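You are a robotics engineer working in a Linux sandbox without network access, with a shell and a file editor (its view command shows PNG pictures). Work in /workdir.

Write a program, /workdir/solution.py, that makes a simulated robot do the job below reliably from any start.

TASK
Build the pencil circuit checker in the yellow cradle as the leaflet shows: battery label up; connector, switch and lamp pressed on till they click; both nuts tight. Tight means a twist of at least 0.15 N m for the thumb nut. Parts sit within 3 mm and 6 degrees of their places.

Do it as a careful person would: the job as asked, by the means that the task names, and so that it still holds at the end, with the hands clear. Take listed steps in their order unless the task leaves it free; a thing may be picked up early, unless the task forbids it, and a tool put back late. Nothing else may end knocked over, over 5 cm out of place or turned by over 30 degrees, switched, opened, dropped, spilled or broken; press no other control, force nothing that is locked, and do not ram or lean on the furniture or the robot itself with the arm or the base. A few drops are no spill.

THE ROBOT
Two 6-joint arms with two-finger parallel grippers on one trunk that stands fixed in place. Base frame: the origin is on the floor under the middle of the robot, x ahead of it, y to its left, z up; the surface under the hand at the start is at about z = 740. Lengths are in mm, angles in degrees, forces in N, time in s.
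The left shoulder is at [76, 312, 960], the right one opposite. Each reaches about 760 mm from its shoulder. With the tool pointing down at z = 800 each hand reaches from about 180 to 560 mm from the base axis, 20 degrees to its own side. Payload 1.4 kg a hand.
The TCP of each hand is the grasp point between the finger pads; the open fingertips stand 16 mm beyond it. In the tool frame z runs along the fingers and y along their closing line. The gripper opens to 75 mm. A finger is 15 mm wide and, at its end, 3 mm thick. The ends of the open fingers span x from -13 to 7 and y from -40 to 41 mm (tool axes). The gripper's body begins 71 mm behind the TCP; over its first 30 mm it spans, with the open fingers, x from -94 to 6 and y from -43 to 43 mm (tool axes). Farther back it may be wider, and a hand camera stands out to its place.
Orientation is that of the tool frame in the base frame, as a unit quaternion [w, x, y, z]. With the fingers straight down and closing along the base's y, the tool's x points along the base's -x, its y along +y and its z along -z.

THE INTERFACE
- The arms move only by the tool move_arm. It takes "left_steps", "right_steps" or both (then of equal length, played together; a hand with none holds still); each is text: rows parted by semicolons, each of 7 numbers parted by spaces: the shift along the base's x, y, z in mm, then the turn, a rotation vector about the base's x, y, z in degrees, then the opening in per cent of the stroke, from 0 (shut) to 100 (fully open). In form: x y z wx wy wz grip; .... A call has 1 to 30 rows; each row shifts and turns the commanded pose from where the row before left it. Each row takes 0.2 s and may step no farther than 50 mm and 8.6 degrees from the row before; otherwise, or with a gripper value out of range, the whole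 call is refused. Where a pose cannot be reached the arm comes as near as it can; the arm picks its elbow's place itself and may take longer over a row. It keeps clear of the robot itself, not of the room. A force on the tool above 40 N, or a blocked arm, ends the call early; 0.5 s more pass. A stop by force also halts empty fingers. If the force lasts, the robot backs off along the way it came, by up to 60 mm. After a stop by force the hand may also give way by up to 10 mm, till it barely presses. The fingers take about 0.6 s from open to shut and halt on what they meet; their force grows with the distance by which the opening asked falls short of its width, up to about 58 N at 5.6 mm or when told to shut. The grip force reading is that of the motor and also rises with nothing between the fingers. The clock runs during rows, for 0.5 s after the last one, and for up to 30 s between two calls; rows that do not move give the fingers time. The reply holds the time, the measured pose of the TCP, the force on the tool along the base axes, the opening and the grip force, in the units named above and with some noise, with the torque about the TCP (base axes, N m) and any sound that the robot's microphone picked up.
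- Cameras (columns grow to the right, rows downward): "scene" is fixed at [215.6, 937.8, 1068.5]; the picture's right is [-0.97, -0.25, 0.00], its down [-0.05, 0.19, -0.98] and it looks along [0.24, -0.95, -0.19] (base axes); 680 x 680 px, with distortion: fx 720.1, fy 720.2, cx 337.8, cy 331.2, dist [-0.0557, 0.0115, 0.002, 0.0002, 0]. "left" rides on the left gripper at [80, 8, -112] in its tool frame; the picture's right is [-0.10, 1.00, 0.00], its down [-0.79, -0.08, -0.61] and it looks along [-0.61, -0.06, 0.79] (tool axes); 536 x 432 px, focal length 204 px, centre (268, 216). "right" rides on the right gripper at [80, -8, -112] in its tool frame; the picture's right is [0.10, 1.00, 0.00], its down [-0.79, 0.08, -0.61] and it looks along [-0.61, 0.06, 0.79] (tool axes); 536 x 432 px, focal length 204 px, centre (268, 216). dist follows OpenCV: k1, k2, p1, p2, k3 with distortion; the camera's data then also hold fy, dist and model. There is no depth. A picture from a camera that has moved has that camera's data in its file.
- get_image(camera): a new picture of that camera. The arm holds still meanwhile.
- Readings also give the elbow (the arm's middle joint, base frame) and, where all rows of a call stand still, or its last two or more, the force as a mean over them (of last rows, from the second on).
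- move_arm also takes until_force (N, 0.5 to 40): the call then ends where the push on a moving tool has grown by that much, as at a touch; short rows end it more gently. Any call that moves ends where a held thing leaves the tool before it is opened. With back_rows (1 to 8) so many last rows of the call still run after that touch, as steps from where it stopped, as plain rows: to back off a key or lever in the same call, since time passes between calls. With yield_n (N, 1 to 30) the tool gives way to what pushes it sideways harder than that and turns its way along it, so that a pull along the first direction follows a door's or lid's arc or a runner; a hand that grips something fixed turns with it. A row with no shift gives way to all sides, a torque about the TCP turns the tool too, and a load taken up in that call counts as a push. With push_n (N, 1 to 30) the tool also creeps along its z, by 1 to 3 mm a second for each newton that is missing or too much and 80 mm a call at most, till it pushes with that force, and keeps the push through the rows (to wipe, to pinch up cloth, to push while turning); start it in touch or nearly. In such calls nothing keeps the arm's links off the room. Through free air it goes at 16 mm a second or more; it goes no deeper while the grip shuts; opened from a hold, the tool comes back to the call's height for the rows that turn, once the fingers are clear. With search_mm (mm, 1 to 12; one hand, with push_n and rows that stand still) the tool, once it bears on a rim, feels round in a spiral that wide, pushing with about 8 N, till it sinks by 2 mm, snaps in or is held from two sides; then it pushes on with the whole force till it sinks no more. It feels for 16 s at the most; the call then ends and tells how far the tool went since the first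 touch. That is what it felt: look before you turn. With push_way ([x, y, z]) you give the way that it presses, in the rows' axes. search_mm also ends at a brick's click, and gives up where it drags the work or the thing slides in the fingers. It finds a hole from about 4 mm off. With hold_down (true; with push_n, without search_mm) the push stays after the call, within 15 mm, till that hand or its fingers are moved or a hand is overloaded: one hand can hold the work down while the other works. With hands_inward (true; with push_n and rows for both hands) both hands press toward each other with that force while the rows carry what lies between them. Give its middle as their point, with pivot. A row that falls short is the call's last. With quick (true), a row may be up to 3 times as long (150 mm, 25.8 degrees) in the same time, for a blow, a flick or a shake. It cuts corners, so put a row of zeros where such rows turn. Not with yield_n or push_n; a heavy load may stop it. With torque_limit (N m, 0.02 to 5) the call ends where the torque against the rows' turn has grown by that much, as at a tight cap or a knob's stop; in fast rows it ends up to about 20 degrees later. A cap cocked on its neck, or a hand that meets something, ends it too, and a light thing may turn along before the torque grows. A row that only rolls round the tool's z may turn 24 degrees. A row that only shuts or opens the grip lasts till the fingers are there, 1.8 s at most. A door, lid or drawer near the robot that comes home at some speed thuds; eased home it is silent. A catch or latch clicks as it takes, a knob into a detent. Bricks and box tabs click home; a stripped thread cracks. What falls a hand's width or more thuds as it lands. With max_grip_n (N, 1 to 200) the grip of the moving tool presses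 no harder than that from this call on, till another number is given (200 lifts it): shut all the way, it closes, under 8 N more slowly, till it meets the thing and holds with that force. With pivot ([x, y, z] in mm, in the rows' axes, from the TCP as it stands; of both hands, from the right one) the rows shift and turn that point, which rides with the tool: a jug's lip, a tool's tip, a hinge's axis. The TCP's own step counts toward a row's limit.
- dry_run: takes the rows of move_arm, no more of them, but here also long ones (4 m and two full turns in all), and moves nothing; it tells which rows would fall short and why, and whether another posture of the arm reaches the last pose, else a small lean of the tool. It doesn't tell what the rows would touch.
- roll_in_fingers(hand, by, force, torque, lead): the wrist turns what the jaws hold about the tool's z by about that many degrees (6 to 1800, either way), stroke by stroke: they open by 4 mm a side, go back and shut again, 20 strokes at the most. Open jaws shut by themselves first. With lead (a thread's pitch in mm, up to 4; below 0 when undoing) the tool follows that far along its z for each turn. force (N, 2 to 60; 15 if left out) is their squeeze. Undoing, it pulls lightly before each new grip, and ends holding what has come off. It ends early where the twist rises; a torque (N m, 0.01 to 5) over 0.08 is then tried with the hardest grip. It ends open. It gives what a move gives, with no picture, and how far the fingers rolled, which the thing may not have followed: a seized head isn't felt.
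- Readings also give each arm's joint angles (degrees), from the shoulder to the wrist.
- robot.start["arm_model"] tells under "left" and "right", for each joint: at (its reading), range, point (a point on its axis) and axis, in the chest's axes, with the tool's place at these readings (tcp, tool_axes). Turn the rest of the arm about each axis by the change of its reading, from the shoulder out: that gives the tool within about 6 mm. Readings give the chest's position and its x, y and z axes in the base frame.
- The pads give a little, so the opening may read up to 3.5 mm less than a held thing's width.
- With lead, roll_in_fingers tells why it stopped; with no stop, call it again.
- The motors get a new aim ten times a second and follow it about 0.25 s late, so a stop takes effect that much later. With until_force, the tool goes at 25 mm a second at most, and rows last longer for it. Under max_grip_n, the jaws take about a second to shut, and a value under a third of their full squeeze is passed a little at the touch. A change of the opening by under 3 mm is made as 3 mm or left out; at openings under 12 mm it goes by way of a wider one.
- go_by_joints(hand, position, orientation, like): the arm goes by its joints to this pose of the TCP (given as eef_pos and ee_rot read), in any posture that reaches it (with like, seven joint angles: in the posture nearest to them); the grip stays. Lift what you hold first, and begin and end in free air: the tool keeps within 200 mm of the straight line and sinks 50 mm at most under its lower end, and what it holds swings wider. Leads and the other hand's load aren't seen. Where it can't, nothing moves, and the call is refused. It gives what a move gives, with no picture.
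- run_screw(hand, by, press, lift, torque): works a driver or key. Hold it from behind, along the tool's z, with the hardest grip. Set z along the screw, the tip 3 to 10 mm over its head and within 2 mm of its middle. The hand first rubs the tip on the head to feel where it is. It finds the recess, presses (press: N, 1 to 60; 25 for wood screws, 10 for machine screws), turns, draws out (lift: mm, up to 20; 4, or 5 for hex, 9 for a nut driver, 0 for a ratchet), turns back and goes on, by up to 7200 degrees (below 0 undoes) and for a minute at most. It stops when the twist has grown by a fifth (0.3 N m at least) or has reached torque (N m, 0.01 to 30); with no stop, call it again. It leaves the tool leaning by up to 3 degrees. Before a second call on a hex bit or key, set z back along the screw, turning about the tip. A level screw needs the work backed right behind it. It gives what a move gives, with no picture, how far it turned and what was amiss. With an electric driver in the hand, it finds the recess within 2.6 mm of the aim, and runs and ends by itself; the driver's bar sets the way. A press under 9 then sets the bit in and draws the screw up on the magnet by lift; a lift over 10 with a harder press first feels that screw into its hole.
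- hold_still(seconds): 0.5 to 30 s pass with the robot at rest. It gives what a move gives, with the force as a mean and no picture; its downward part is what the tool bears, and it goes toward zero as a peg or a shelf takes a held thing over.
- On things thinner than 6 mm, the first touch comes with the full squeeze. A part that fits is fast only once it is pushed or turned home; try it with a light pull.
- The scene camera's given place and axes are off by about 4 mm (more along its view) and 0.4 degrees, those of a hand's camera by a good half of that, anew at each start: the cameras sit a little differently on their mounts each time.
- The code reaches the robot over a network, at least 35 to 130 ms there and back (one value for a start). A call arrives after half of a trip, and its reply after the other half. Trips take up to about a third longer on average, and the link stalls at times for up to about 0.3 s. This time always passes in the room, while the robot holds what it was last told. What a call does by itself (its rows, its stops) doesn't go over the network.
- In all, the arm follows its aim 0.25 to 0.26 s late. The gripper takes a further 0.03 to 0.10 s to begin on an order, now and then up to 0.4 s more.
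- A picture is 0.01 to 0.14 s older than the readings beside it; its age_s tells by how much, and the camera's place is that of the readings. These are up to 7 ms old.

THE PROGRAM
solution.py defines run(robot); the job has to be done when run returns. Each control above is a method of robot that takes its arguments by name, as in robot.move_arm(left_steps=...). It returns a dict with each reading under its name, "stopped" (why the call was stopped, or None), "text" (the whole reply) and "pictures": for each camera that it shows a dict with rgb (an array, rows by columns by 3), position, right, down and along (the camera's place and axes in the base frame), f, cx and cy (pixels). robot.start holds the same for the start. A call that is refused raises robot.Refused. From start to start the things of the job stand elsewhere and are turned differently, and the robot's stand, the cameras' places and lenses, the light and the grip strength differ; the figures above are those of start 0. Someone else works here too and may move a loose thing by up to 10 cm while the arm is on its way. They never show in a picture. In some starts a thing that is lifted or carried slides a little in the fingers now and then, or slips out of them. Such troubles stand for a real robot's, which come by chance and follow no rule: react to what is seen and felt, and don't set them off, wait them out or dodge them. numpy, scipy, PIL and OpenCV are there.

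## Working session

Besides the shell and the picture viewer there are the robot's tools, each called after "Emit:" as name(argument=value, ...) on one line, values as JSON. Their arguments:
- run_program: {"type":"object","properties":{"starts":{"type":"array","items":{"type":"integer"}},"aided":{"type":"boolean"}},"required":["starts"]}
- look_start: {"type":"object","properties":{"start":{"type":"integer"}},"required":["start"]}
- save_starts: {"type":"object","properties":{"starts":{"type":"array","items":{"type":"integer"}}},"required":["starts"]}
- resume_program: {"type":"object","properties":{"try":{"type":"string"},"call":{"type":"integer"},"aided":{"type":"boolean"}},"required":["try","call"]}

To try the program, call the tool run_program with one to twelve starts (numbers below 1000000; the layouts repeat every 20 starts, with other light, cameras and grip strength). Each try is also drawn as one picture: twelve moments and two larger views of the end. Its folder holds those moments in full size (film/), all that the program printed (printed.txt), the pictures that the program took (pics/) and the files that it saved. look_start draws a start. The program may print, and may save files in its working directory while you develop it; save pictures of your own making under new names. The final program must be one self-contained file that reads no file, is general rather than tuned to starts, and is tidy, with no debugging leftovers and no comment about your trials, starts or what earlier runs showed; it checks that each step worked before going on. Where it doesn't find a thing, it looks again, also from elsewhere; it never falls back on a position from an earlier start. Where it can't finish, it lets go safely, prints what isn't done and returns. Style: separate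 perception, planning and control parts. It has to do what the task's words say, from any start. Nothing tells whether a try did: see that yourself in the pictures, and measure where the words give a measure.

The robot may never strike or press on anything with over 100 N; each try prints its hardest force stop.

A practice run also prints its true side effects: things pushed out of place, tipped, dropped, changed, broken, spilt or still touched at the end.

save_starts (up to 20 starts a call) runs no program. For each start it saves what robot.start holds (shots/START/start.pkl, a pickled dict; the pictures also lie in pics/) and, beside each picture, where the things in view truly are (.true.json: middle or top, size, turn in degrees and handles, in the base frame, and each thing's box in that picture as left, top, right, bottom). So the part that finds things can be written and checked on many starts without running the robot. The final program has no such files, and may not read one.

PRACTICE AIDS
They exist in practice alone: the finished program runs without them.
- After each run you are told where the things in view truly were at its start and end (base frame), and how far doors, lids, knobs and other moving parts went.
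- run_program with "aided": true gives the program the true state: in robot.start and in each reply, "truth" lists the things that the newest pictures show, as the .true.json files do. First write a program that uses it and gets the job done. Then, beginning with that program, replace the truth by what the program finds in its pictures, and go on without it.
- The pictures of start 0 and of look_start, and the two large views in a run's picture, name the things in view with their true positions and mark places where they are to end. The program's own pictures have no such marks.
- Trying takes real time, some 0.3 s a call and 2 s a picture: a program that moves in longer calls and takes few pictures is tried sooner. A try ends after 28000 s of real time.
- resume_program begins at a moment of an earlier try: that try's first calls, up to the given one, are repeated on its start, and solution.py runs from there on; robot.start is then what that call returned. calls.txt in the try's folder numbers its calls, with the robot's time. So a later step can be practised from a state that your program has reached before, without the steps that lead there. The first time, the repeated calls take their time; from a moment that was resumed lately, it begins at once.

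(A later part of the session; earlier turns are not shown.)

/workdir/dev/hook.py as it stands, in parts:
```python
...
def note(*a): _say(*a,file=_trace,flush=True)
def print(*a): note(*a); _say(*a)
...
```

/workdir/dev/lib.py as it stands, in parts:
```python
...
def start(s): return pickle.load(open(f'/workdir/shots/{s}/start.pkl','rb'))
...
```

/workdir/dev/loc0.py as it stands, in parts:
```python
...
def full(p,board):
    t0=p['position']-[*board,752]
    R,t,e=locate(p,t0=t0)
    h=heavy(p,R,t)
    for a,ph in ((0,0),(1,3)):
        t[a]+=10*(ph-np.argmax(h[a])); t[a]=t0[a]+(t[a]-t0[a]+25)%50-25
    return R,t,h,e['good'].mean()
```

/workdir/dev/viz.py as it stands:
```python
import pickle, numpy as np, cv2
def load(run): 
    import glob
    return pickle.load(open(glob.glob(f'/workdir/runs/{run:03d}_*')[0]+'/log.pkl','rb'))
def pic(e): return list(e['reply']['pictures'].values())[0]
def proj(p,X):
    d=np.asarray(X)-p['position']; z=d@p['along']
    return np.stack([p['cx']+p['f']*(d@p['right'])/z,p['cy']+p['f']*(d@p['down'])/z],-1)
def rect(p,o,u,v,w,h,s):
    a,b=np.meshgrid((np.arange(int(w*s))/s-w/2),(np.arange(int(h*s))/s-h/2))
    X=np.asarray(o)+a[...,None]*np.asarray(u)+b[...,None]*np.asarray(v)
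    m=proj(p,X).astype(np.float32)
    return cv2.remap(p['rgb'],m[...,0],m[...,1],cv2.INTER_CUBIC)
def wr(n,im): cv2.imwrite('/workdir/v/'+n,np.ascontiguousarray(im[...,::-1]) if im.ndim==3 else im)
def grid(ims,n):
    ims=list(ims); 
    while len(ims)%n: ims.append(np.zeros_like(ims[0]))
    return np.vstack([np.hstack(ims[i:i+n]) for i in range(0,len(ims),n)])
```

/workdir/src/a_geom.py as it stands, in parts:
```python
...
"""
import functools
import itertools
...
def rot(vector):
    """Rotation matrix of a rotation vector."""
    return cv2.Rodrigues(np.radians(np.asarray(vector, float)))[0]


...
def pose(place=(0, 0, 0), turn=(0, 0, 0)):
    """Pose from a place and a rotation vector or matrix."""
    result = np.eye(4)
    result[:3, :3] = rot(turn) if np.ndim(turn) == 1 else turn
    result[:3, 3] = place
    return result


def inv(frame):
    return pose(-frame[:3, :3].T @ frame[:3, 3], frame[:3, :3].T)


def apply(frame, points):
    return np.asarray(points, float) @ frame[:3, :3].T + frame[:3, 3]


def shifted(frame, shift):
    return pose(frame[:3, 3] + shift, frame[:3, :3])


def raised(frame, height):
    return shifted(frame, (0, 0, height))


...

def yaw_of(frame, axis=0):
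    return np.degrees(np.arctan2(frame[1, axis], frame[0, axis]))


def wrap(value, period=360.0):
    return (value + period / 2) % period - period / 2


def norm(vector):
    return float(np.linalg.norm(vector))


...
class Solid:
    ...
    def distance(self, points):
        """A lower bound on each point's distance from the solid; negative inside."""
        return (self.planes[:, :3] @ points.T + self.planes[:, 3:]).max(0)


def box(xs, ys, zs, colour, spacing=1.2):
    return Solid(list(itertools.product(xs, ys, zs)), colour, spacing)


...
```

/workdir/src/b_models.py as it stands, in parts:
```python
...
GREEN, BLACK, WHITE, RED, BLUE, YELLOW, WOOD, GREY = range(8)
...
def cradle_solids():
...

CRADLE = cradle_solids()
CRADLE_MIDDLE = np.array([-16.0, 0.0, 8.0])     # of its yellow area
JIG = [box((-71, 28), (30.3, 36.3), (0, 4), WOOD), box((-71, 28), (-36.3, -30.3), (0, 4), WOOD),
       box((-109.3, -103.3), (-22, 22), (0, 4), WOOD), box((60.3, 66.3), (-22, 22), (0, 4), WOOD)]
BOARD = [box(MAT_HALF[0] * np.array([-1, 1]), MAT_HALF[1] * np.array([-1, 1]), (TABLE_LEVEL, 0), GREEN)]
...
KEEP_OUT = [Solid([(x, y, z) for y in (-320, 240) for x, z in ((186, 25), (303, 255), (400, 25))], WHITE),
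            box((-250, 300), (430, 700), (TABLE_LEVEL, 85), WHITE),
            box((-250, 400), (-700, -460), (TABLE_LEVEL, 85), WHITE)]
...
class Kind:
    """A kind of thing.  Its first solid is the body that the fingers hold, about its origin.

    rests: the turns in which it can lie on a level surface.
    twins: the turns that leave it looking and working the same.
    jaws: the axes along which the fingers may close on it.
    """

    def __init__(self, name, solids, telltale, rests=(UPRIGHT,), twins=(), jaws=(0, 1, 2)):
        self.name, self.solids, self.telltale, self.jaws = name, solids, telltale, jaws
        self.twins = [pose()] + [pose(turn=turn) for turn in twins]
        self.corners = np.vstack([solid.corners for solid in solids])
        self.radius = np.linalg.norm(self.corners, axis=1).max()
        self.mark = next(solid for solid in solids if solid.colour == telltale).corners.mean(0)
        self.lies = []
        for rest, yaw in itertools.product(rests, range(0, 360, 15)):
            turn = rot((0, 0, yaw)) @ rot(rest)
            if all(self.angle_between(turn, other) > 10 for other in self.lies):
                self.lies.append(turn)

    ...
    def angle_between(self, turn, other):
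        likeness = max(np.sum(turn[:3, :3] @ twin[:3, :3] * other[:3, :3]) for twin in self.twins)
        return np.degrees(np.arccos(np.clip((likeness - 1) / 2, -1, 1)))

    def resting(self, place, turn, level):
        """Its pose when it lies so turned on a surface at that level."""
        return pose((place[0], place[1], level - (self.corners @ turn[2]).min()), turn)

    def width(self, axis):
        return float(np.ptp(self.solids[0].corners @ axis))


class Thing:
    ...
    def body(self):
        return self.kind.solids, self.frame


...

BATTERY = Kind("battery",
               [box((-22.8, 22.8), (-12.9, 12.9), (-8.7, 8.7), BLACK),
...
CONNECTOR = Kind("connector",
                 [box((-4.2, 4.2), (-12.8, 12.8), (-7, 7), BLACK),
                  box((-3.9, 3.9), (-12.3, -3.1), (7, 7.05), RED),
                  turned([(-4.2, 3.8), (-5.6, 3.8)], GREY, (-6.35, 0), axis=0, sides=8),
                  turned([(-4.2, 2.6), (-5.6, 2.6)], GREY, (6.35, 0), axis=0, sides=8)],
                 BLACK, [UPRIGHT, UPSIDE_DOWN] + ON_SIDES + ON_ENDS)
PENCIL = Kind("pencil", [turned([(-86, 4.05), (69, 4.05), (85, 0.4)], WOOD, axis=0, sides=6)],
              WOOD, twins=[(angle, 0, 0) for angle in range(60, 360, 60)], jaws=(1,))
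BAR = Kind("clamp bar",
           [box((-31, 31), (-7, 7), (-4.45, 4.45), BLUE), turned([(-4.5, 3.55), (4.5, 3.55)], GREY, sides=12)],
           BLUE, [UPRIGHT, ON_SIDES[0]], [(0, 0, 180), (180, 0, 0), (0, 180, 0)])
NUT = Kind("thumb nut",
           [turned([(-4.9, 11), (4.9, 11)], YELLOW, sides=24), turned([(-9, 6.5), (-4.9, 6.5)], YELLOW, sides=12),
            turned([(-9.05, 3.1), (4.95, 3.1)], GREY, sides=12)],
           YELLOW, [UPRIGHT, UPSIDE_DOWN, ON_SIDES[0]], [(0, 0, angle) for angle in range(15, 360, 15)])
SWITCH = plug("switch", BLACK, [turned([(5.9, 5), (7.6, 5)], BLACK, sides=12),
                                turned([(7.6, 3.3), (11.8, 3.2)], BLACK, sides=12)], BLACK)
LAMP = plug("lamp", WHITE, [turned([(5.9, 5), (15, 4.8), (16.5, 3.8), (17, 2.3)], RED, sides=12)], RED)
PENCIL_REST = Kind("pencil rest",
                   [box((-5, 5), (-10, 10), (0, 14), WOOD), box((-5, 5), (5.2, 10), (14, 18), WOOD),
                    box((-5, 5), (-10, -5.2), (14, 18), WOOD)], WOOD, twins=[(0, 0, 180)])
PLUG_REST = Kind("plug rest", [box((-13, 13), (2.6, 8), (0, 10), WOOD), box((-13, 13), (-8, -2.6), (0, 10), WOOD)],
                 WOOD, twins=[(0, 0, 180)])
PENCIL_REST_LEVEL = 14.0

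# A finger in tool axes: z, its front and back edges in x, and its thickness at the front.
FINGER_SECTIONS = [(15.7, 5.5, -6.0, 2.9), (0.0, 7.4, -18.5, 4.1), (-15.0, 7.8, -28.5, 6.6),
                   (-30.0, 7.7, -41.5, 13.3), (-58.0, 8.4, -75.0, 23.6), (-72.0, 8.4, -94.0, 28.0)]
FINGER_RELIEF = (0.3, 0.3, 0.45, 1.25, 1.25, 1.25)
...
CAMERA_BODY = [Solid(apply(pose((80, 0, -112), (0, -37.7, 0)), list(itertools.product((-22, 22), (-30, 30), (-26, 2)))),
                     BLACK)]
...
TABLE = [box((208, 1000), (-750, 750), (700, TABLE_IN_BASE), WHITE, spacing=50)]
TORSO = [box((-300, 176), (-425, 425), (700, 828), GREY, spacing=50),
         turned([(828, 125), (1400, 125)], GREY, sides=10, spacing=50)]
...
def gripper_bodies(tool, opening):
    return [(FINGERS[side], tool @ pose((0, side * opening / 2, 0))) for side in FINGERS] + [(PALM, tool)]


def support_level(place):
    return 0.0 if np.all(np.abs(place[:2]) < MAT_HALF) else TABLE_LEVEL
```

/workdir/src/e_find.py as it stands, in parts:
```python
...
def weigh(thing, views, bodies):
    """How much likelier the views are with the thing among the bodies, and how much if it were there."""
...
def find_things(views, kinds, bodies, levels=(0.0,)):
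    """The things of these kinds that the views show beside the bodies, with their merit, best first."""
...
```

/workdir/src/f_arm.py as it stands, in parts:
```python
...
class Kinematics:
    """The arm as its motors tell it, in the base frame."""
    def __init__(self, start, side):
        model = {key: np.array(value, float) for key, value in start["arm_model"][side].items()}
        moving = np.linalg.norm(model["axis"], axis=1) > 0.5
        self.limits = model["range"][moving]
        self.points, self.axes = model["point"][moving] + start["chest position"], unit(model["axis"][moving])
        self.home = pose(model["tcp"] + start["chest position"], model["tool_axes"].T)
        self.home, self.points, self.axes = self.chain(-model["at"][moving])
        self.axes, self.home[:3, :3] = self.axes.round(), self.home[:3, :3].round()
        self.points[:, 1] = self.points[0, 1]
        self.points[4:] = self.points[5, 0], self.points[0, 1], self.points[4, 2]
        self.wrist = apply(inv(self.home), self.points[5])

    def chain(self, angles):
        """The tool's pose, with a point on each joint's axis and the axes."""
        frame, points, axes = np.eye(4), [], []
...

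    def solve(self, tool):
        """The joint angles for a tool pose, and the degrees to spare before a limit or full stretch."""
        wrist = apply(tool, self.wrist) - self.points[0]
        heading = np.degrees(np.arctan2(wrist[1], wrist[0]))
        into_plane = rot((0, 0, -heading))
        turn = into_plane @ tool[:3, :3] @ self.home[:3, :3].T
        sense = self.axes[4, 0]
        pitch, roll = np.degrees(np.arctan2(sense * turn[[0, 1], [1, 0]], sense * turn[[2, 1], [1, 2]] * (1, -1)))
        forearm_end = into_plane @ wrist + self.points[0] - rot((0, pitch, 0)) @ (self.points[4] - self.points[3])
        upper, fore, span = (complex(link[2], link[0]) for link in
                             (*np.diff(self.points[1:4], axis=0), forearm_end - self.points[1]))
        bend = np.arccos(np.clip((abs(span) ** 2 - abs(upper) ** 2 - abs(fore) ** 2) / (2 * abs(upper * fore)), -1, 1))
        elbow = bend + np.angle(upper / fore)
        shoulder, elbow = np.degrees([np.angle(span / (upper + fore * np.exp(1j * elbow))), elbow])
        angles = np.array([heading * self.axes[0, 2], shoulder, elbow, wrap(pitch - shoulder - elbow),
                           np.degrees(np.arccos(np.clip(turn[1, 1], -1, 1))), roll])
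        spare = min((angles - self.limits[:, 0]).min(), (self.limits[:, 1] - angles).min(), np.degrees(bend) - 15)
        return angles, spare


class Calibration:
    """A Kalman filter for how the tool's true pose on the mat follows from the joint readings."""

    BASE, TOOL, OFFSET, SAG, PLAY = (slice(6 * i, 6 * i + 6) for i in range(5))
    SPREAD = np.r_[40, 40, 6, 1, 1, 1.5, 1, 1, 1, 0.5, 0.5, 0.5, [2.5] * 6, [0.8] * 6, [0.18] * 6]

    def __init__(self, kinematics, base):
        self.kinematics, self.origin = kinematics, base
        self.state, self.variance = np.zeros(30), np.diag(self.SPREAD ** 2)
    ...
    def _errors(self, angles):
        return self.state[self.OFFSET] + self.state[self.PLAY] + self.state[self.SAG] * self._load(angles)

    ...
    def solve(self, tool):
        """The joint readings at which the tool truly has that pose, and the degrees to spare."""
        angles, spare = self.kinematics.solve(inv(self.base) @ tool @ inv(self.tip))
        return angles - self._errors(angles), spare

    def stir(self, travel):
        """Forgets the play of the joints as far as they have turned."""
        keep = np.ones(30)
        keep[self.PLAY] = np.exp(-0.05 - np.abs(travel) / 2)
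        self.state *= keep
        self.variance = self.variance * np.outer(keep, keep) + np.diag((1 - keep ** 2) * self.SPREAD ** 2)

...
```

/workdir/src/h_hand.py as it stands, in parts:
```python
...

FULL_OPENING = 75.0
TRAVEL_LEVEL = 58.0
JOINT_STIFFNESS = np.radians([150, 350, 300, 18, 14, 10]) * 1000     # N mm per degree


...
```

View /workdir/v/a.png

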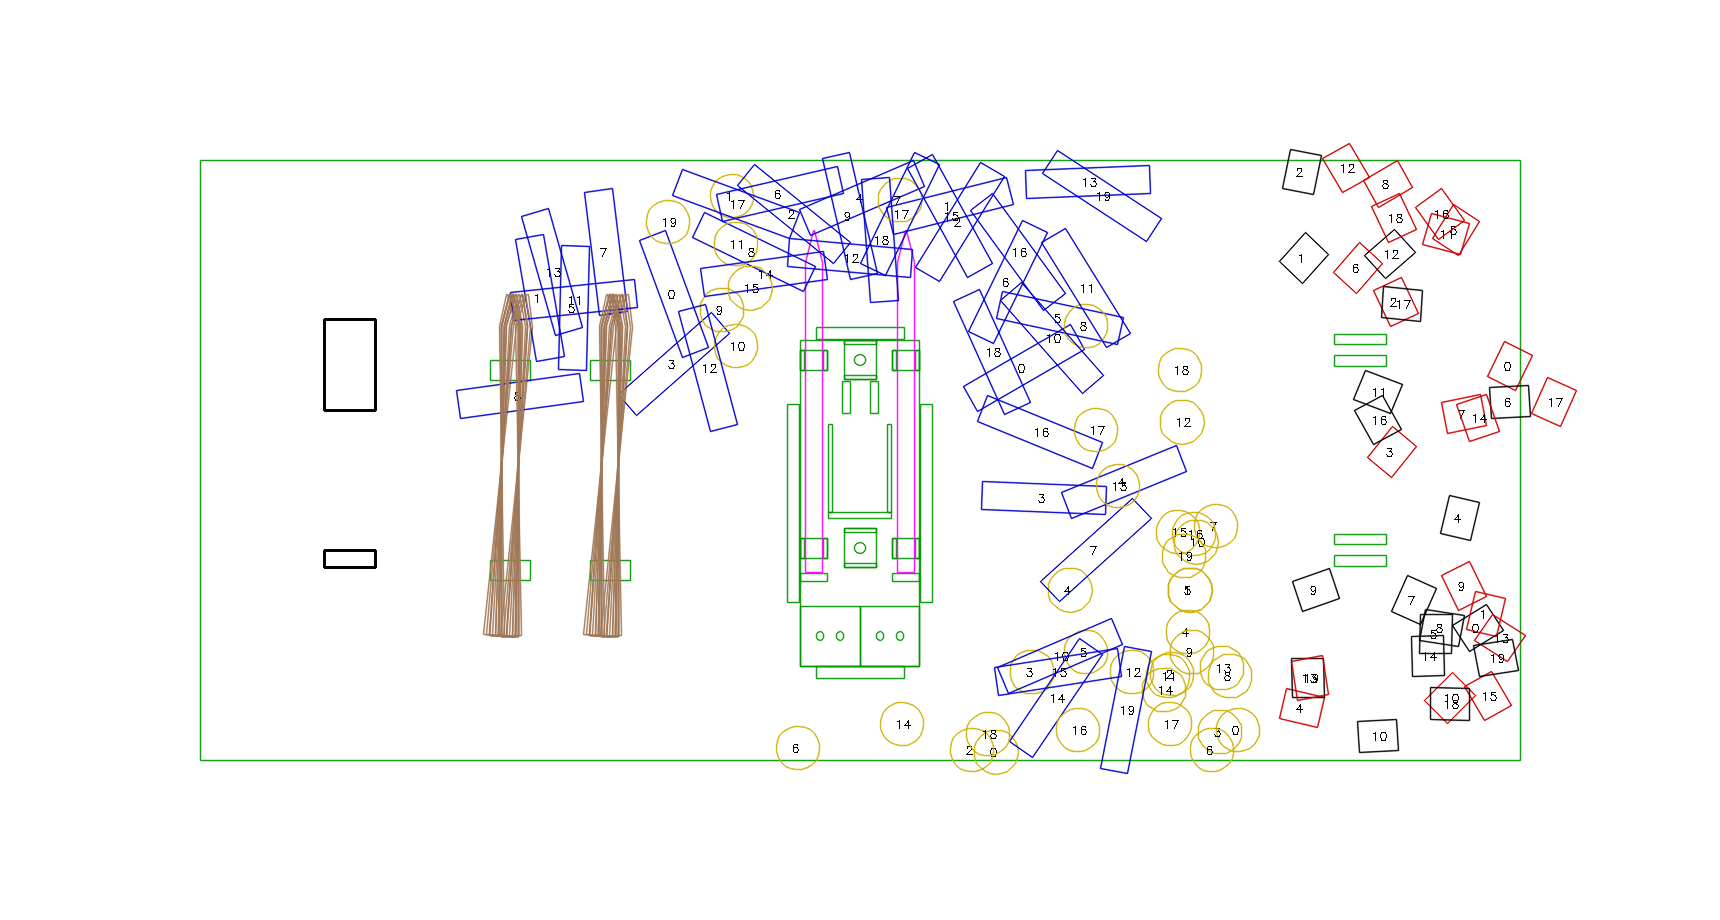

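```bash
cd /workdir && python3 - <<'E'
s=open('src/f_arm.py').read()
a=s.index('    def solve(self, tool):\n        """The joint angles'); b=s.index('class Calibration')
s=s[:a]+'''    def solve(self, tool):
        """The joint angles for one tool pose or an array of them."""
        wrist = tool[..., :3, :3] @ self.wrist + tool[..., :3, 3] - self.points[0]
        heading = np.arctan2(wrist[..., 1], wrist[..., 0])
        x, y, up = np.moveaxis(tool[..., :3, :3] @ self.home[:3, :3].T, (-2, -1), (0, 1))
        ahead, across = np.cos(heading) * x + np.sin(heading) * y, np.cos(heading) * y - np.sin(heading) * x
        sense = self.axes[4, 0]
        pitch, roll = np.arctan2(sense * ahead[1], sense * up[1]), np.arctan2(sense * across[0], -sense * across[2])
        foot, upper, fore, short = (complex(link[2], link[0]) for link in np.diff(self.points[:5], axis=0))
        span = wrist[..., 2] + 1j * np.hypot(wrist[..., 0], wrist[..., 1]) - foot - short * np.exp(1j * pitch)
        bend = np.arccos(np.clip((abs(span) ** 2 - abs(upper) ** 2 - abs(fore) ** 2) / (2 * abs(upper * fore)), -1, 1))
        elbow = bend + np.radians(self.stretched)
        shoulder = np.angle(span / (upper + fore * np.exp(1j * elbow)))
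        return wrap(np.degrees(np.stack([heading * self.axes[0, 2], shoulder, elbow, pitch - shoulder - elbow,
                                         np.arccos(np.clip(across[1], -1, 1)), roll], axis=-1)))

    def spare(self, angles):
        """The degrees left before a joint's limit or the arm's full stretch."""
        to_limits = np.minimum(angles - self.limits[:, 0], self.limits[:, 1] - angles).min(-1)
        return np.minimum(to_limits, (angles[..., 2] - self.stretched - 20) / 2)


'''+s[b:]
s=s.replace('''        self.wrist = apply(inv(self.home), self.points[5])
''','''        self.wrist = apply(inv(self.home), self.points[5])
        upper, fore = np.diff(self.points[1:4], axis=0)
        self.stretched = np.degrees(np.arctan2(upper[0], upper[2]) - np.arctan2(fore[0], fore[2]))
''')
a=s.index('    def solve(self, tool):\n        """The joint readings'); b=s.index('    def stir')
s=s[:a]+'''    def solve(self, tool):
        """The joint readings at which the tool truly has that pose."""
        angles = self.kinematics.solve(inv(self.base) @ tool @ inv(self.tip))
        return angles - self._errors(angles - self._errors(angles))

    def spare(self, tools):
        angles = self.kinematics.solve(inv(self.base) @ tools @ inv(self.tip))
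        return np.minimum(self.kinematics.spare(angles), self.kinematics.spare(angles - self.state[self.OFFSET]))

'''+s[b:]
open('src/f_arm.py','w').write(s)

s=open('src/b_models.py').read()
s=s.replace("twins=(), jaws=(0, 1, 2)):\n        self.name, self.solids, self.telltale, self.jaws = name, solids, telltale, jaws","twins=(), jaws=(0, 1, 2), handles=(0,)):\n        self.name, self.solids, self.telltale, self.jaws, self.handles = name, solids, telltale, jaws, handles")
s=s.replace("    jaws: the axes along which the fingers may close on it.\n","    jaws: the axes along which the fingers may close on it.\n    handles: the places along its x at which they may do so.\n")
s=s.replace("    rests: the turns","    telltale: the colour by which it is looked for.\n    rests: the turns")
s=s.replace('''
    def width(self, axis):
        return float(np.ptp(self.solids[0].corners @ axis))
''','')
s=s.replace("range(60, 360, 60)], jaws=(1,))","range(60, 360, 60)], jaws=(1,),\n              handles=(0, -10, -20, -32, -45, 35, 50))")
s=s.replace("[(0, 0, 180), (180, 0, 0), (0, 180, 0)])","[(0, 0, 180), (180, 0, 0), (0, 180, 0)], handles=(0, -17, 17, -25, 25))")
s=s.replace("for angle in range(15, 360, 15)])","for angle in range(30, 360, 30)], jaws=(0, 1))")
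s=s.replace("FINGER_SECTIONS = [(15.7,","FINGER_TIP = 15.7\nFINGER_SECTIONS = [(FINGER_TIP,")
s=s.replace("# A finger in tool axes: z, its front and back edges in x, and its thickness at the front.\nFINGER_TIP = 15.7\n","FULL_OPENING = 75.0\nFINGER_TIP = 15.7\n# A finger in tool axes: z, its front and back edges in x, and its thickness at the front.\n")
s=s.replace('''def support_level''','''def corners_of(bodies):
    return np.vstack([apply(frame, solid.corners) for solids, frame in bodies for solid in solids])


GRIPPER_CORNERS = corners_of(gripper_bodies(pose(), 30) + [(CAMERA_BODY, pose())])


def support_level''')
open('src/b_models.py','w').write(s)
E
cat > src/e_world.py <<'E'

class Bench:
    """What is known to be where."""

    def __init__(self):
        self.base = pose()
        self.cradle = pose()
        self.loose, self.fitted, self.rests = [], [], []

    def things(self, without=None):
        return [thing.body for thing in self.loose + self.fitted + self.rests if thing is not without]

    def scenery(self, without=None):
        """What a camera may see."""
        return [(CRADLE.solids, self.cradle), (JIG + BOARD, pose()), (TABLE + TORSO, self.base)] + self.things(without)

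    def obstacles(self, without=None):
        """What stands above the mat."""
        return [(CRADLE.solids, self.cradle), (JIG + KEEP_OUT, pose()), (TORSO, self.base)] + self.things(without)

    def missing(self):
        """The kinds of which a part has not been found."""
        known = [thing.kind for thing in self.loose + self.fitted]
        return [kind for kind, count in KIT.items() if known.count(kind) < count]

    def forget_vanished(self, views):
        for thing in list(self.loose):
            gain, due = weigh(thing, views, self.scenery(thing))
            if due > 250 and gain < 0.2 * due:
                self.loose.remove(thing)

    def discover(self, views, least_merit, levels=(0.0,)):
        """Adds the missing parts that the views show."""
        for merit, thing in find_things(views, self.missing(), self.scenery(), levels):
            note('   found', thing.kind.name, '%.2f' % merit, thing.place, thing.frame[2, :3], '%.0f' % yaw_of(thing.frame))  #D
            if merit > least_merit and thing.kind in self.missing():
                self.loose.append(thing)

    def discover_rests(self, views):
        found = find_things(views, [PENCIL_REST, PLUG_REST], self.scenery())
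        self.rests += [thing for _, thing in found if support_level(thing.place) == 0]

E
python3 - <<'E'
s=open('/workdir/src/b_models.py').read()
s=s.replace("CRADLE = cradle_solids()\n","")
s=s.replace('''BATTERY = Kind(''','''CRADLE = Kind("cradle", cradle_solids(), YELLOW)
BATTERY = Kind(''')
s=s.replace("PENCIL_REST_LEVEL = 14.0\n","PENCIL_REST_LEVEL = 14.0\nPLUG_REST_LEVEL = 10.0\nKIT = {BATTERY: 1, CONNECTOR: 1, PENCIL: 2, BAR: 2, NUT: 2, SWITCH: 1, LAMP: 1}\n")
open('/workdir/src/b_models.py','w').write(s)
E
cat > src/g_plan.py <<'E'

# ======================================================================================
# Planning: which hand takes a part, how, and where to
# ======================================================================================

Grip = collections.namedtuple("Grip", "tool width cost")    # tool: the tool's pose in the part's frame
Transfer = collections.namedtuple("Transfer", "hand grip opening source destination final")

RELEASE_GAP = 5.0
REGRIP_COST = 25.0
PENCIL_ROOM = [box((55, 122), (-34, 34), (0, 30), WOOD, spacing=3)]


@functools.cache
def grips_for(kind):
    grips = []
    for axis, sign, handle in itertools.product(kind.jaws, (1, -1), kind.handles):
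        if axis == 0 and handle:
            continue
        jaw, extent = np.eye(3)[axis], kind.corners[:, axis]
        middle = jaw * (extent.min() + extent.max()) / 2 + (handle, 0, 0)
        for angle, depth in itertools.product(np.arange(0, 360, 7.5), (3, 1.5, 0, -2)):
            along = rot(jaw * angle) @ np.roll(jaw, 1)
            turn = np.c_[np.cross(sign * jaw, along), sign * jaw, along]
            grips.append(Grip(pose(middle + (depth - FINGER_TIP) * along, turn), np.ptp(extent),
                              0.45 * (3 - depth) ** 2 + 0.1 * abs(handle)))
    return grips


def bounds_of(bodies):
    pieces = [(solid, frame) for solids, frame in bodies for solid in solids]
    corners = [apply(frame, solid.corners) for solid, frame in pieces]
    return pieces, np.array([points.min(0) for points in corners]), np.array([points.max(0) for points in corners])


class Obstacles:
    def __init__(self, bodies):
        self.pieces, self.lows, self.highs = bounds_of(bodies)

    def clearance(self, bodies, enough):
        """The least distance of the bodies from the obstacles, up to what is enough."""
        pieces, lows, highs = bounds_of(bodies)
        gaps = np.maximum(lows[:, None] - self.highs, self.lows - highs[:, None]).max(2)
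        for i, j in np.argwhere(gaps < enough):
            if gaps[i, j] < enough and enough > 0:
                (solid, frame), (other, other_frame) = pieces[i], self.pieces[j]
                between = inv(other_frame) @ frame
                gap = min(other.distance(apply(between, solid.points)).min(),
                          solid.distance(apply(inv(between), other.points)).min())
                enough = min(enough, max(gap, gaps[i, j]))
        return enough

    def gripper_clearance(self, tool, opening):
        """The room that the fingertips have; the rest of the gripper counts as 4 mm larger."""
        *fingers, palm = gripper_bodies(tool, opening)
        room = self.clearance([(solids[2:], frame) for solids, frame in fingers] + [palm, (CAMERA_BODY, tool)], 9) - 4
        return self.clearance([(solids[:2], frame) for solids, frame in fingers], room)


class Planner:
    def __init__(self, hands, bench):
        self.hands, self.bench = hands, bench

    def awkwardness(self, tools, floors):
        """For each hand, how awkward it is to have the tool at these poses; inf where it cannot be."""
        costs = np.full((len(self.hands), *tools.shape[:-2]), np.inf, np.float32)
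        free = tools[..., 2, 2] < -0.55
        margins = 1.2 + 0.06 * np.linalg.norm(GRIPPER_CORNERS[:, ::2] - (0, FINGER_TIP), axis=1) - 0.36
        lowest = (tools[free][:, 2, :3] @ GRIPPER_CORNERS.T - margins).min(1) + tools[free][:, 2, 3]
        free[free] = lowest > np.broadcast_to(floors, free.shape)[free]
        tools = tools[free]
        lifted = pose((0, 0, 45)) @ tools
        lean = np.degrees(np.arccos(np.minimum(-tools[:, 2, 2], 1)))
        for hand, cost in zip(self.hands, costs):
            spare = np.minimum(hand.spare(tools), hand.spare(lifted))
            away = np.linalg.norm(tools[:, :2, 3] - hand.shoulder[:2], axis=1)
            cost[free] = np.where(spare > 3, 40 / np.maximum(spare, 1) + lean / 10 + (lean / 18) ** 2 + away / 150, np.inf)
        return costs

    def holds(self, kind, frames):
        """The awkwardness of each hand's each grip on a part at each of these poses: [pose, hand, grip]."""
        tools = np.array([grip.tool for grip in grips_for(kind)])
        return np.array([self.awkwardness(frame @ tools, support_level(frame[:3, 3])) for frame in frames])

    def in_sight(self, hand, tool, place):
        eye, place = apply(inv(self.bench.base), [(tool @ hand.mount)[:3, 3], place])
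        return all(solid.distance(np.linspace(eye, place, 12)).min() > 12 for solid in TORSO)

    def choose(self, thing, destinations, costs, final):
        """The best transfer that touches nothing, given the costs at the destinations."""
        grips, sources = grips_for(thing.kind), [thing.frame @ twin for twin in thing.kind.twins]
        picks = self.holds(thing.kind, sources) + [grip.cost for grip in grips]
        beside_board = [(BOARD, pose())] if support_level(thing.place) < 0 else []
        obstacles = Obstacles(self.bench.obstacles(thing) + beside_board)
        frames = sources + list(destinations)

        @functools.cache
        def crowding(index, grip, gap):
            room = obstacles.gripper_clearance(frames[index] @ grips[grip].tool, grips[grip].width + gap)
            return 16 / (room + 1) if room > 0.2 else np.inf

        options = [(picks[source, hand, grip] + costs[end, hand, grip], source, len(sources) + end, hand, grip)
                   for source, hand, grip in np.argwhere(np.isfinite(picks + costs.min(0)))
                   for end in np.argsort(costs[:, hand, grip])[:12]]
        best, least = None, np.inf
        for cost, source, end, side, grip in sorted(options):
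            if cost + 2 * 16 / 6 >= least:
                break
            hand, tool, width = self.hands[side], grips[grip].tool, grips[grip].width
            if np.isinf(crowding(source, grip, 0)):
                continue
            cost += max(crowding(end, grip, 0), crowding(end, grip, RELEASE_GAP - 2))
            extra, gap = min((max(crowding(source, grip, 0), crowding(source, grip, gap)) + (13 - gap) / 2, gap)
                             for gap in (13, 9, 5))
            cost += extra + 20 * sum(not self.in_sight(hand, frames[i] @ tool, frames[i][:3, 3]) for i in (source, end))
            if cost < least - 0.2 and hand.can_reach(frames[source] @ tool, frames[end] @ tool):
                best, least = Transfer(hand, grips[grip], width + gap, frames[source], frames[end], final), cost
        note('  plan', thing.kind.name, final, '%.1f' % least, best and (best.hand.side, 'open %.0f/%.0f' % (best.opening, best.grip.width), best.grip.tool[:3, 3], 'pick z,x', (best.source @ best.grip.tool)[:3, 2], (best.source @ best.grip.tool)[:3, 0], 'put', best.destination[:3, 3], best.destination[2, :3], (best.destination @ best.grip.tool)[:3, 2], (best.destination @ best.grip.tool)[:3, 0]))  #D
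        return best

    def goal_costs(self, step):
        """The awkwardness of each grip at its worst over the step's movement."""
        return np.array([self.holds(step.kind, way).max(0) for way in step.ways()])

    def straight_in(self, thing, step):
        return self.choose(thing, [way[0] for way in step.ways()], self.goal_costs(step), True)

    def free_places(self, thing):
        """A few open places on the mat, near the thing if that may be."""
        places = np.array(list(itertools.product(range(-110, 111, 20), range(-290, 291, 20))), float)
        _, lows, highs = bounds_of(self.bench.obstacles(thing) + [(PENCIL_ROOM, self.bench.cradle)])
        outside = np.maximum(lows[:, :2] - places[:, None], places[:, None] - highs[:, :2]).clip(0)
        room = np.linalg.norm(outside, axis=2).min(1) - min(thing.kind.radius, 40)
        reach = np.min([np.linalg.norm(places - hand.shoulder[:2], axis=1) for hand in self.hands], axis=0)
        merit = np.minimum(room, 45) - 0.04 * np.linalg.norm(places - thing.place[:2], axis=1) - 0.1 * abs(reach - 380)
        for _ in range(3):
            place = places[merit.argmax()]
            merit[np.linalg.norm(places - place, axis=1) < 70] = -np.inf
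            yield place

    def stations(self, thing):
        """Poses in which the thing could be laid down, each with the poses from which it would settle there."""
        kind, stations = thing.kind, []
        leans = [rot(angle * way) for way in np.eye(3) for angle in (-22.5, -15, 15, 22.5)]
        is_plug = kind in (SWITCH, LAMP)
        for place, turn in itertools.product(self.free_places(thing), kind.lies):
            if not (is_plug and turn[2, 2] > 0.9):
                turns = [turn] + [turn @ lean for lean in leans if not is_plug and (turn @ lean)[2] @ turn[2] < 0.99]
                stations.append([kind.resting(place, leaning, 0.0) for leaning in turns])
        for rest in self.bench.rests:
            if is_plug and rest.kind is PLUG_REST:
                slot = raised(rest.frame, PLUG_REST_LEVEL)
                frames = [slot @ pose(turn=lean) @ pose((0, 0, 12)) for lean in [np.eye(3)] + leans[:8]]
                stations.append([raised(frame, PLUG_REST_LEVEL - apply(frame, kind.solids[0].corners)[:, 2].min())
                                 for frame in frames])
        others = Obstacles([body for body in self.bench.obstacles(thing) if body[0] is not PLUG_REST.solids])
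        return [frames for frames in stations if others.clearance([(kind.solids[:1], frames[0])], 5) >= 5]

    def by_way_of_mat(self, thing, step):
        """A transfer to where the thing can be taken anew, in as few stages as may be."""
        kind, stations = thing.kind, self.stations(thing)
        picks = np.array([self.holds(kind, [frames[0] @ twin for twin in kind.twins]).min(0) for frames in stations])
        picks += [grip.cost for grip in grips_for(kind)]
        destinations = [frame for frames in stations for frame in frames]
        station = np.repeat(np.arange(len(stations)), [len(frames) for frames in stations])
        leans = np.array([kind.angle_between(frame, frames[0]) for frames in stations for frame in frames])
        puts = self.holds(kind, destinations) + np.float32(leans[:, None, None] / 3)
        onward = self.goal_costs(step).min(0)
        for _ in range(3):
            costs = puts + (picks + onward).min((1, 2))[station, None, None] + REGRIP_COST
            onward = np.minimum(onward, costs.min(0))
        return self.choose(thing, destinations, costs, False)

    def vantage(self, place, distance, swing=0, hands=None):
        """A hand and a pose from which it sees a place beside its fingers, or None."""
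        obstacles, options = Obstacles(self.bench.obstacles()), []
        for hand, turn, pitch in itertools.product(hands or self.hands, range(-90, 91, 15), range(-20, 41, 10)):
            outward = place - hand.shoulder
            tool = pointing_down((0, 0, 0), np.degrees(np.arctan2(outward[1], outward[0])) / 2 + turn, pitch)
            tool = shifted(tool, place - apply(tool, hand.mount[:3, 3] + distance * np.array([-0.3, 0, 0.954])))
            if hand.spare(tool) > 4 and tool[2, 3] > 60:
                options.append((abs(turn - swing) + abs(pitch - 10) + norm(outward[:2]) / 4, hand, tool))
        for _, hand, tool in sorted(options, key=lambda option: option[0]):
            bodies = gripper_bodies(tool, FULL_OPENING) + [(CAMERA_BODY, tool)]
            if obstacles.clearance(bodies, 15) >= 15 and self.in_sight(hand, tool, place) and hand.can_reach(tool):
                return hand, tool
        return None

    def strokes(self, nut):
        """The hand, the grip and the headings, from first to last, for the longest easy stroke on a nut."""
        obstacles = Obstacles(self.bench.obstacles(nut))
        yaws, options = np.arange(200, -201, -5), []
        for pitch in range(0, 46, 5):
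            grip = pointing_down((0, 0, 0), 0, pitch) @ pose((0, 0, 3 - pitch / 20 - FINGER_TIP))
            tools = np.array([pose(nut.place, (0, 0, yaw)) @ grip for yaw in yaws])
            clear = np.array([obstacles.gripper_clearance(tool, 32) > 1.5 for tool in tools])
            for hand in self.hands:
                good = np.r_[False, clear & (hand.spare(tools) > 4) & (hand.spare(pose((0, 0, 25)) @ tools) > 2), False]
                for first, last in np.flatnonzero(np.diff(good)).reshape(-1, 2):
                    excess = max(0, last - first - 19) // 2 if pitch else 0
                    options.append((last - first - 2 * excess - pitch / 8, hand, grip, yaws[first + excess:last - excess]))
        for _, hand, grip, headings in sorted(options, key=lambda option: -option[0]):
            if len(headings) > 4 and hand.can_reach(*[pose(nut.place, (0, 0, yaw)) @ grip for yaw in headings[::2]]):
                return hand, grip, headings
        return None

E
python3 - <<'E'
s=open('/workdir/src/a_geom.py').read()
s=s.replace("import functools","import collections\nimport functools")
s=s.replace('''def yaw_of(''','''def pointing_down(place, yaw=0.0, pitch=0.0):
    """A tool pose with the fingers down, or pitched ahead, and the camera behind them."""
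    return pose(place, rot((0, 0, yaw)) @ rot((0, 180 - pitch, 0)))


def yaw_of(''')
open('/workdir/src/a_geom.py','w').write(s)
E
cat dev/exp_dry.py; grep -v "^  #" runs/009_start33/trace.txt | cut -c1-400 | head -12
```

```text
DOWN=np.diag([-1.,1,-1])
def tool_at(p,yaw=0,pitch=0): return pose(p,rot((0,0,yaw))@rot((0,-pitch,0))@DOWN)
def run(robot):
    rng=np.random.default_rng(0); out=[]
    hands={s:Hand(robot,s) for s in ('left','right')}
    hands['right'].travel(tool_at((240,-420,208)))
    h=hands['left']; h.travel(tool_at((380,150,100)))
    shown=0; t0=_time.time()
    while len(out)<330:
        T=tool_at((rng.uniform(190,560),rng.uniform(-120,360),rng.uniform(20,80)),rng.uniform(-170,130),rng.uniform(-40,55))
        q,sp=h.calibration.solve(T)
        if sp<0: continue
        path=[pose(h.tool[:3,3]+s*(T[:3,3]-h.tool[:3,3]),h.calibration.true_pose(h.angles+s*(q-h.angles))[:3,:3]) for s in (.25,.5,.75,1)]
        st=[step_between(a,b) for a,b in zip([h.tool]+path,path)]
        r=robot.r.dry_run(left_steps='; '.join(' '.join('%.3f'%x for x in s)+' 100' for s in st))
        out.append((T,q,sp,r['text']))
        if len(out)<3 or ('meet' in r['text'] and shown<1): print({k:v for k,v in r.items()}); shown+='meet' in r['text']
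    print(_time.time()-t0); _pk.dump(out,open('dry.pkl','wb'))
{'stopped': None, 'text': 'every row is in reach', 'every row is in reach': '', 'truth': [{'name': 'kit battery', 'centre': [374.0, 310.0, 761.0], 'size': [26.0, 18.0, 49.0], 'yaw': -90.0, 'tilt': 90, 'foot_top_z': [752.0, 769.0]}, {'name': 'probe pencil', 'centre': [323.0, 230.0, 769.0], 'size': [7.0, 8.0, 172.0], 'yaw': 0.0, 'tilt': 90, 'foot_top_z': [766.0, 773.0]}, {'name': 'probe pencil', 'ce
{'stopped': None, 'text': 'every row is in reach', 'every row is in reach': '', 'truth': [{'name': 'kit battery', 'centre': [374.0, 310.0, 761.0], 'size': [26.0, 18.0, 49.0], 'yaw': -90.0, 'tilt': 90, 'foot_top_z': [752.0, 769.0]}, {'name': 'probe pencil', 'centre': [323.0, 230.0, 769.0], 'size': [7.0, 8.0, 172.0], 'yaw': 0.0, 'tilt': 90, 'foot_top_z': [766.0, 773.0]}, {'name': 'probe pencil', 'ce
{'stopped': None, 'text': "left hand would fall short: row 4 (row 4: the arm would meet the robot's body; short by 8.0 mm and 1.0 degrees; no clear posture reaches the last pose from here; it does with the tool turned by [-6.0, 14.0, 0.0] degrees about the base axes)", 'left hand would fall short': "row 4 (row 4: the arm would meet the robot's body; short by 8.0 mm and 1.0 degrees; no clear postur
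90.06933045387268
```

```bash
cd /workdir && python3 - <<'E'
exec(open('dev/lib.py').read())
out=pickle.load(open('runs/009_start33/dry.pkl','rb'))
ob=Obstacles([(TORSO,pose((0,0,-752)))])
import re
k=Kinematics(start(13),'left'); n=collections.Counter()
t0=time.time()
for T,q,sp,text in out:
    c=ob.gripper_clearance(T,75); ok='every' in text
    if k.spare(q)<3: continue
    n[ok,c>4.9]+=1
    if not ok and c>4.9: print(T[:3,3],T[:3,2],q.round(),'%.1f'%c,re.findall(r'\((row.*?); short by ([\d.]+)',text))
print(n,time.time()-t0, np.abs(k.solve(np.array([raised(o[0],752) for o in out]))-[o[1] for o in out]).max())
E
```

```text
[257.69 342.25  68.06] [ 0.55 -0.26 -0.8 ] [-27. -20. 163.  11.  61. -46.] 5.0 [("row 4: the arm would meet the robot's body", '23.0')]
Counter({(True, True): 251, (False, np.False_): 36, (True, np.False_): 28, (False, True): 1}) 0.06968903541564941 0.30054160325912704
```

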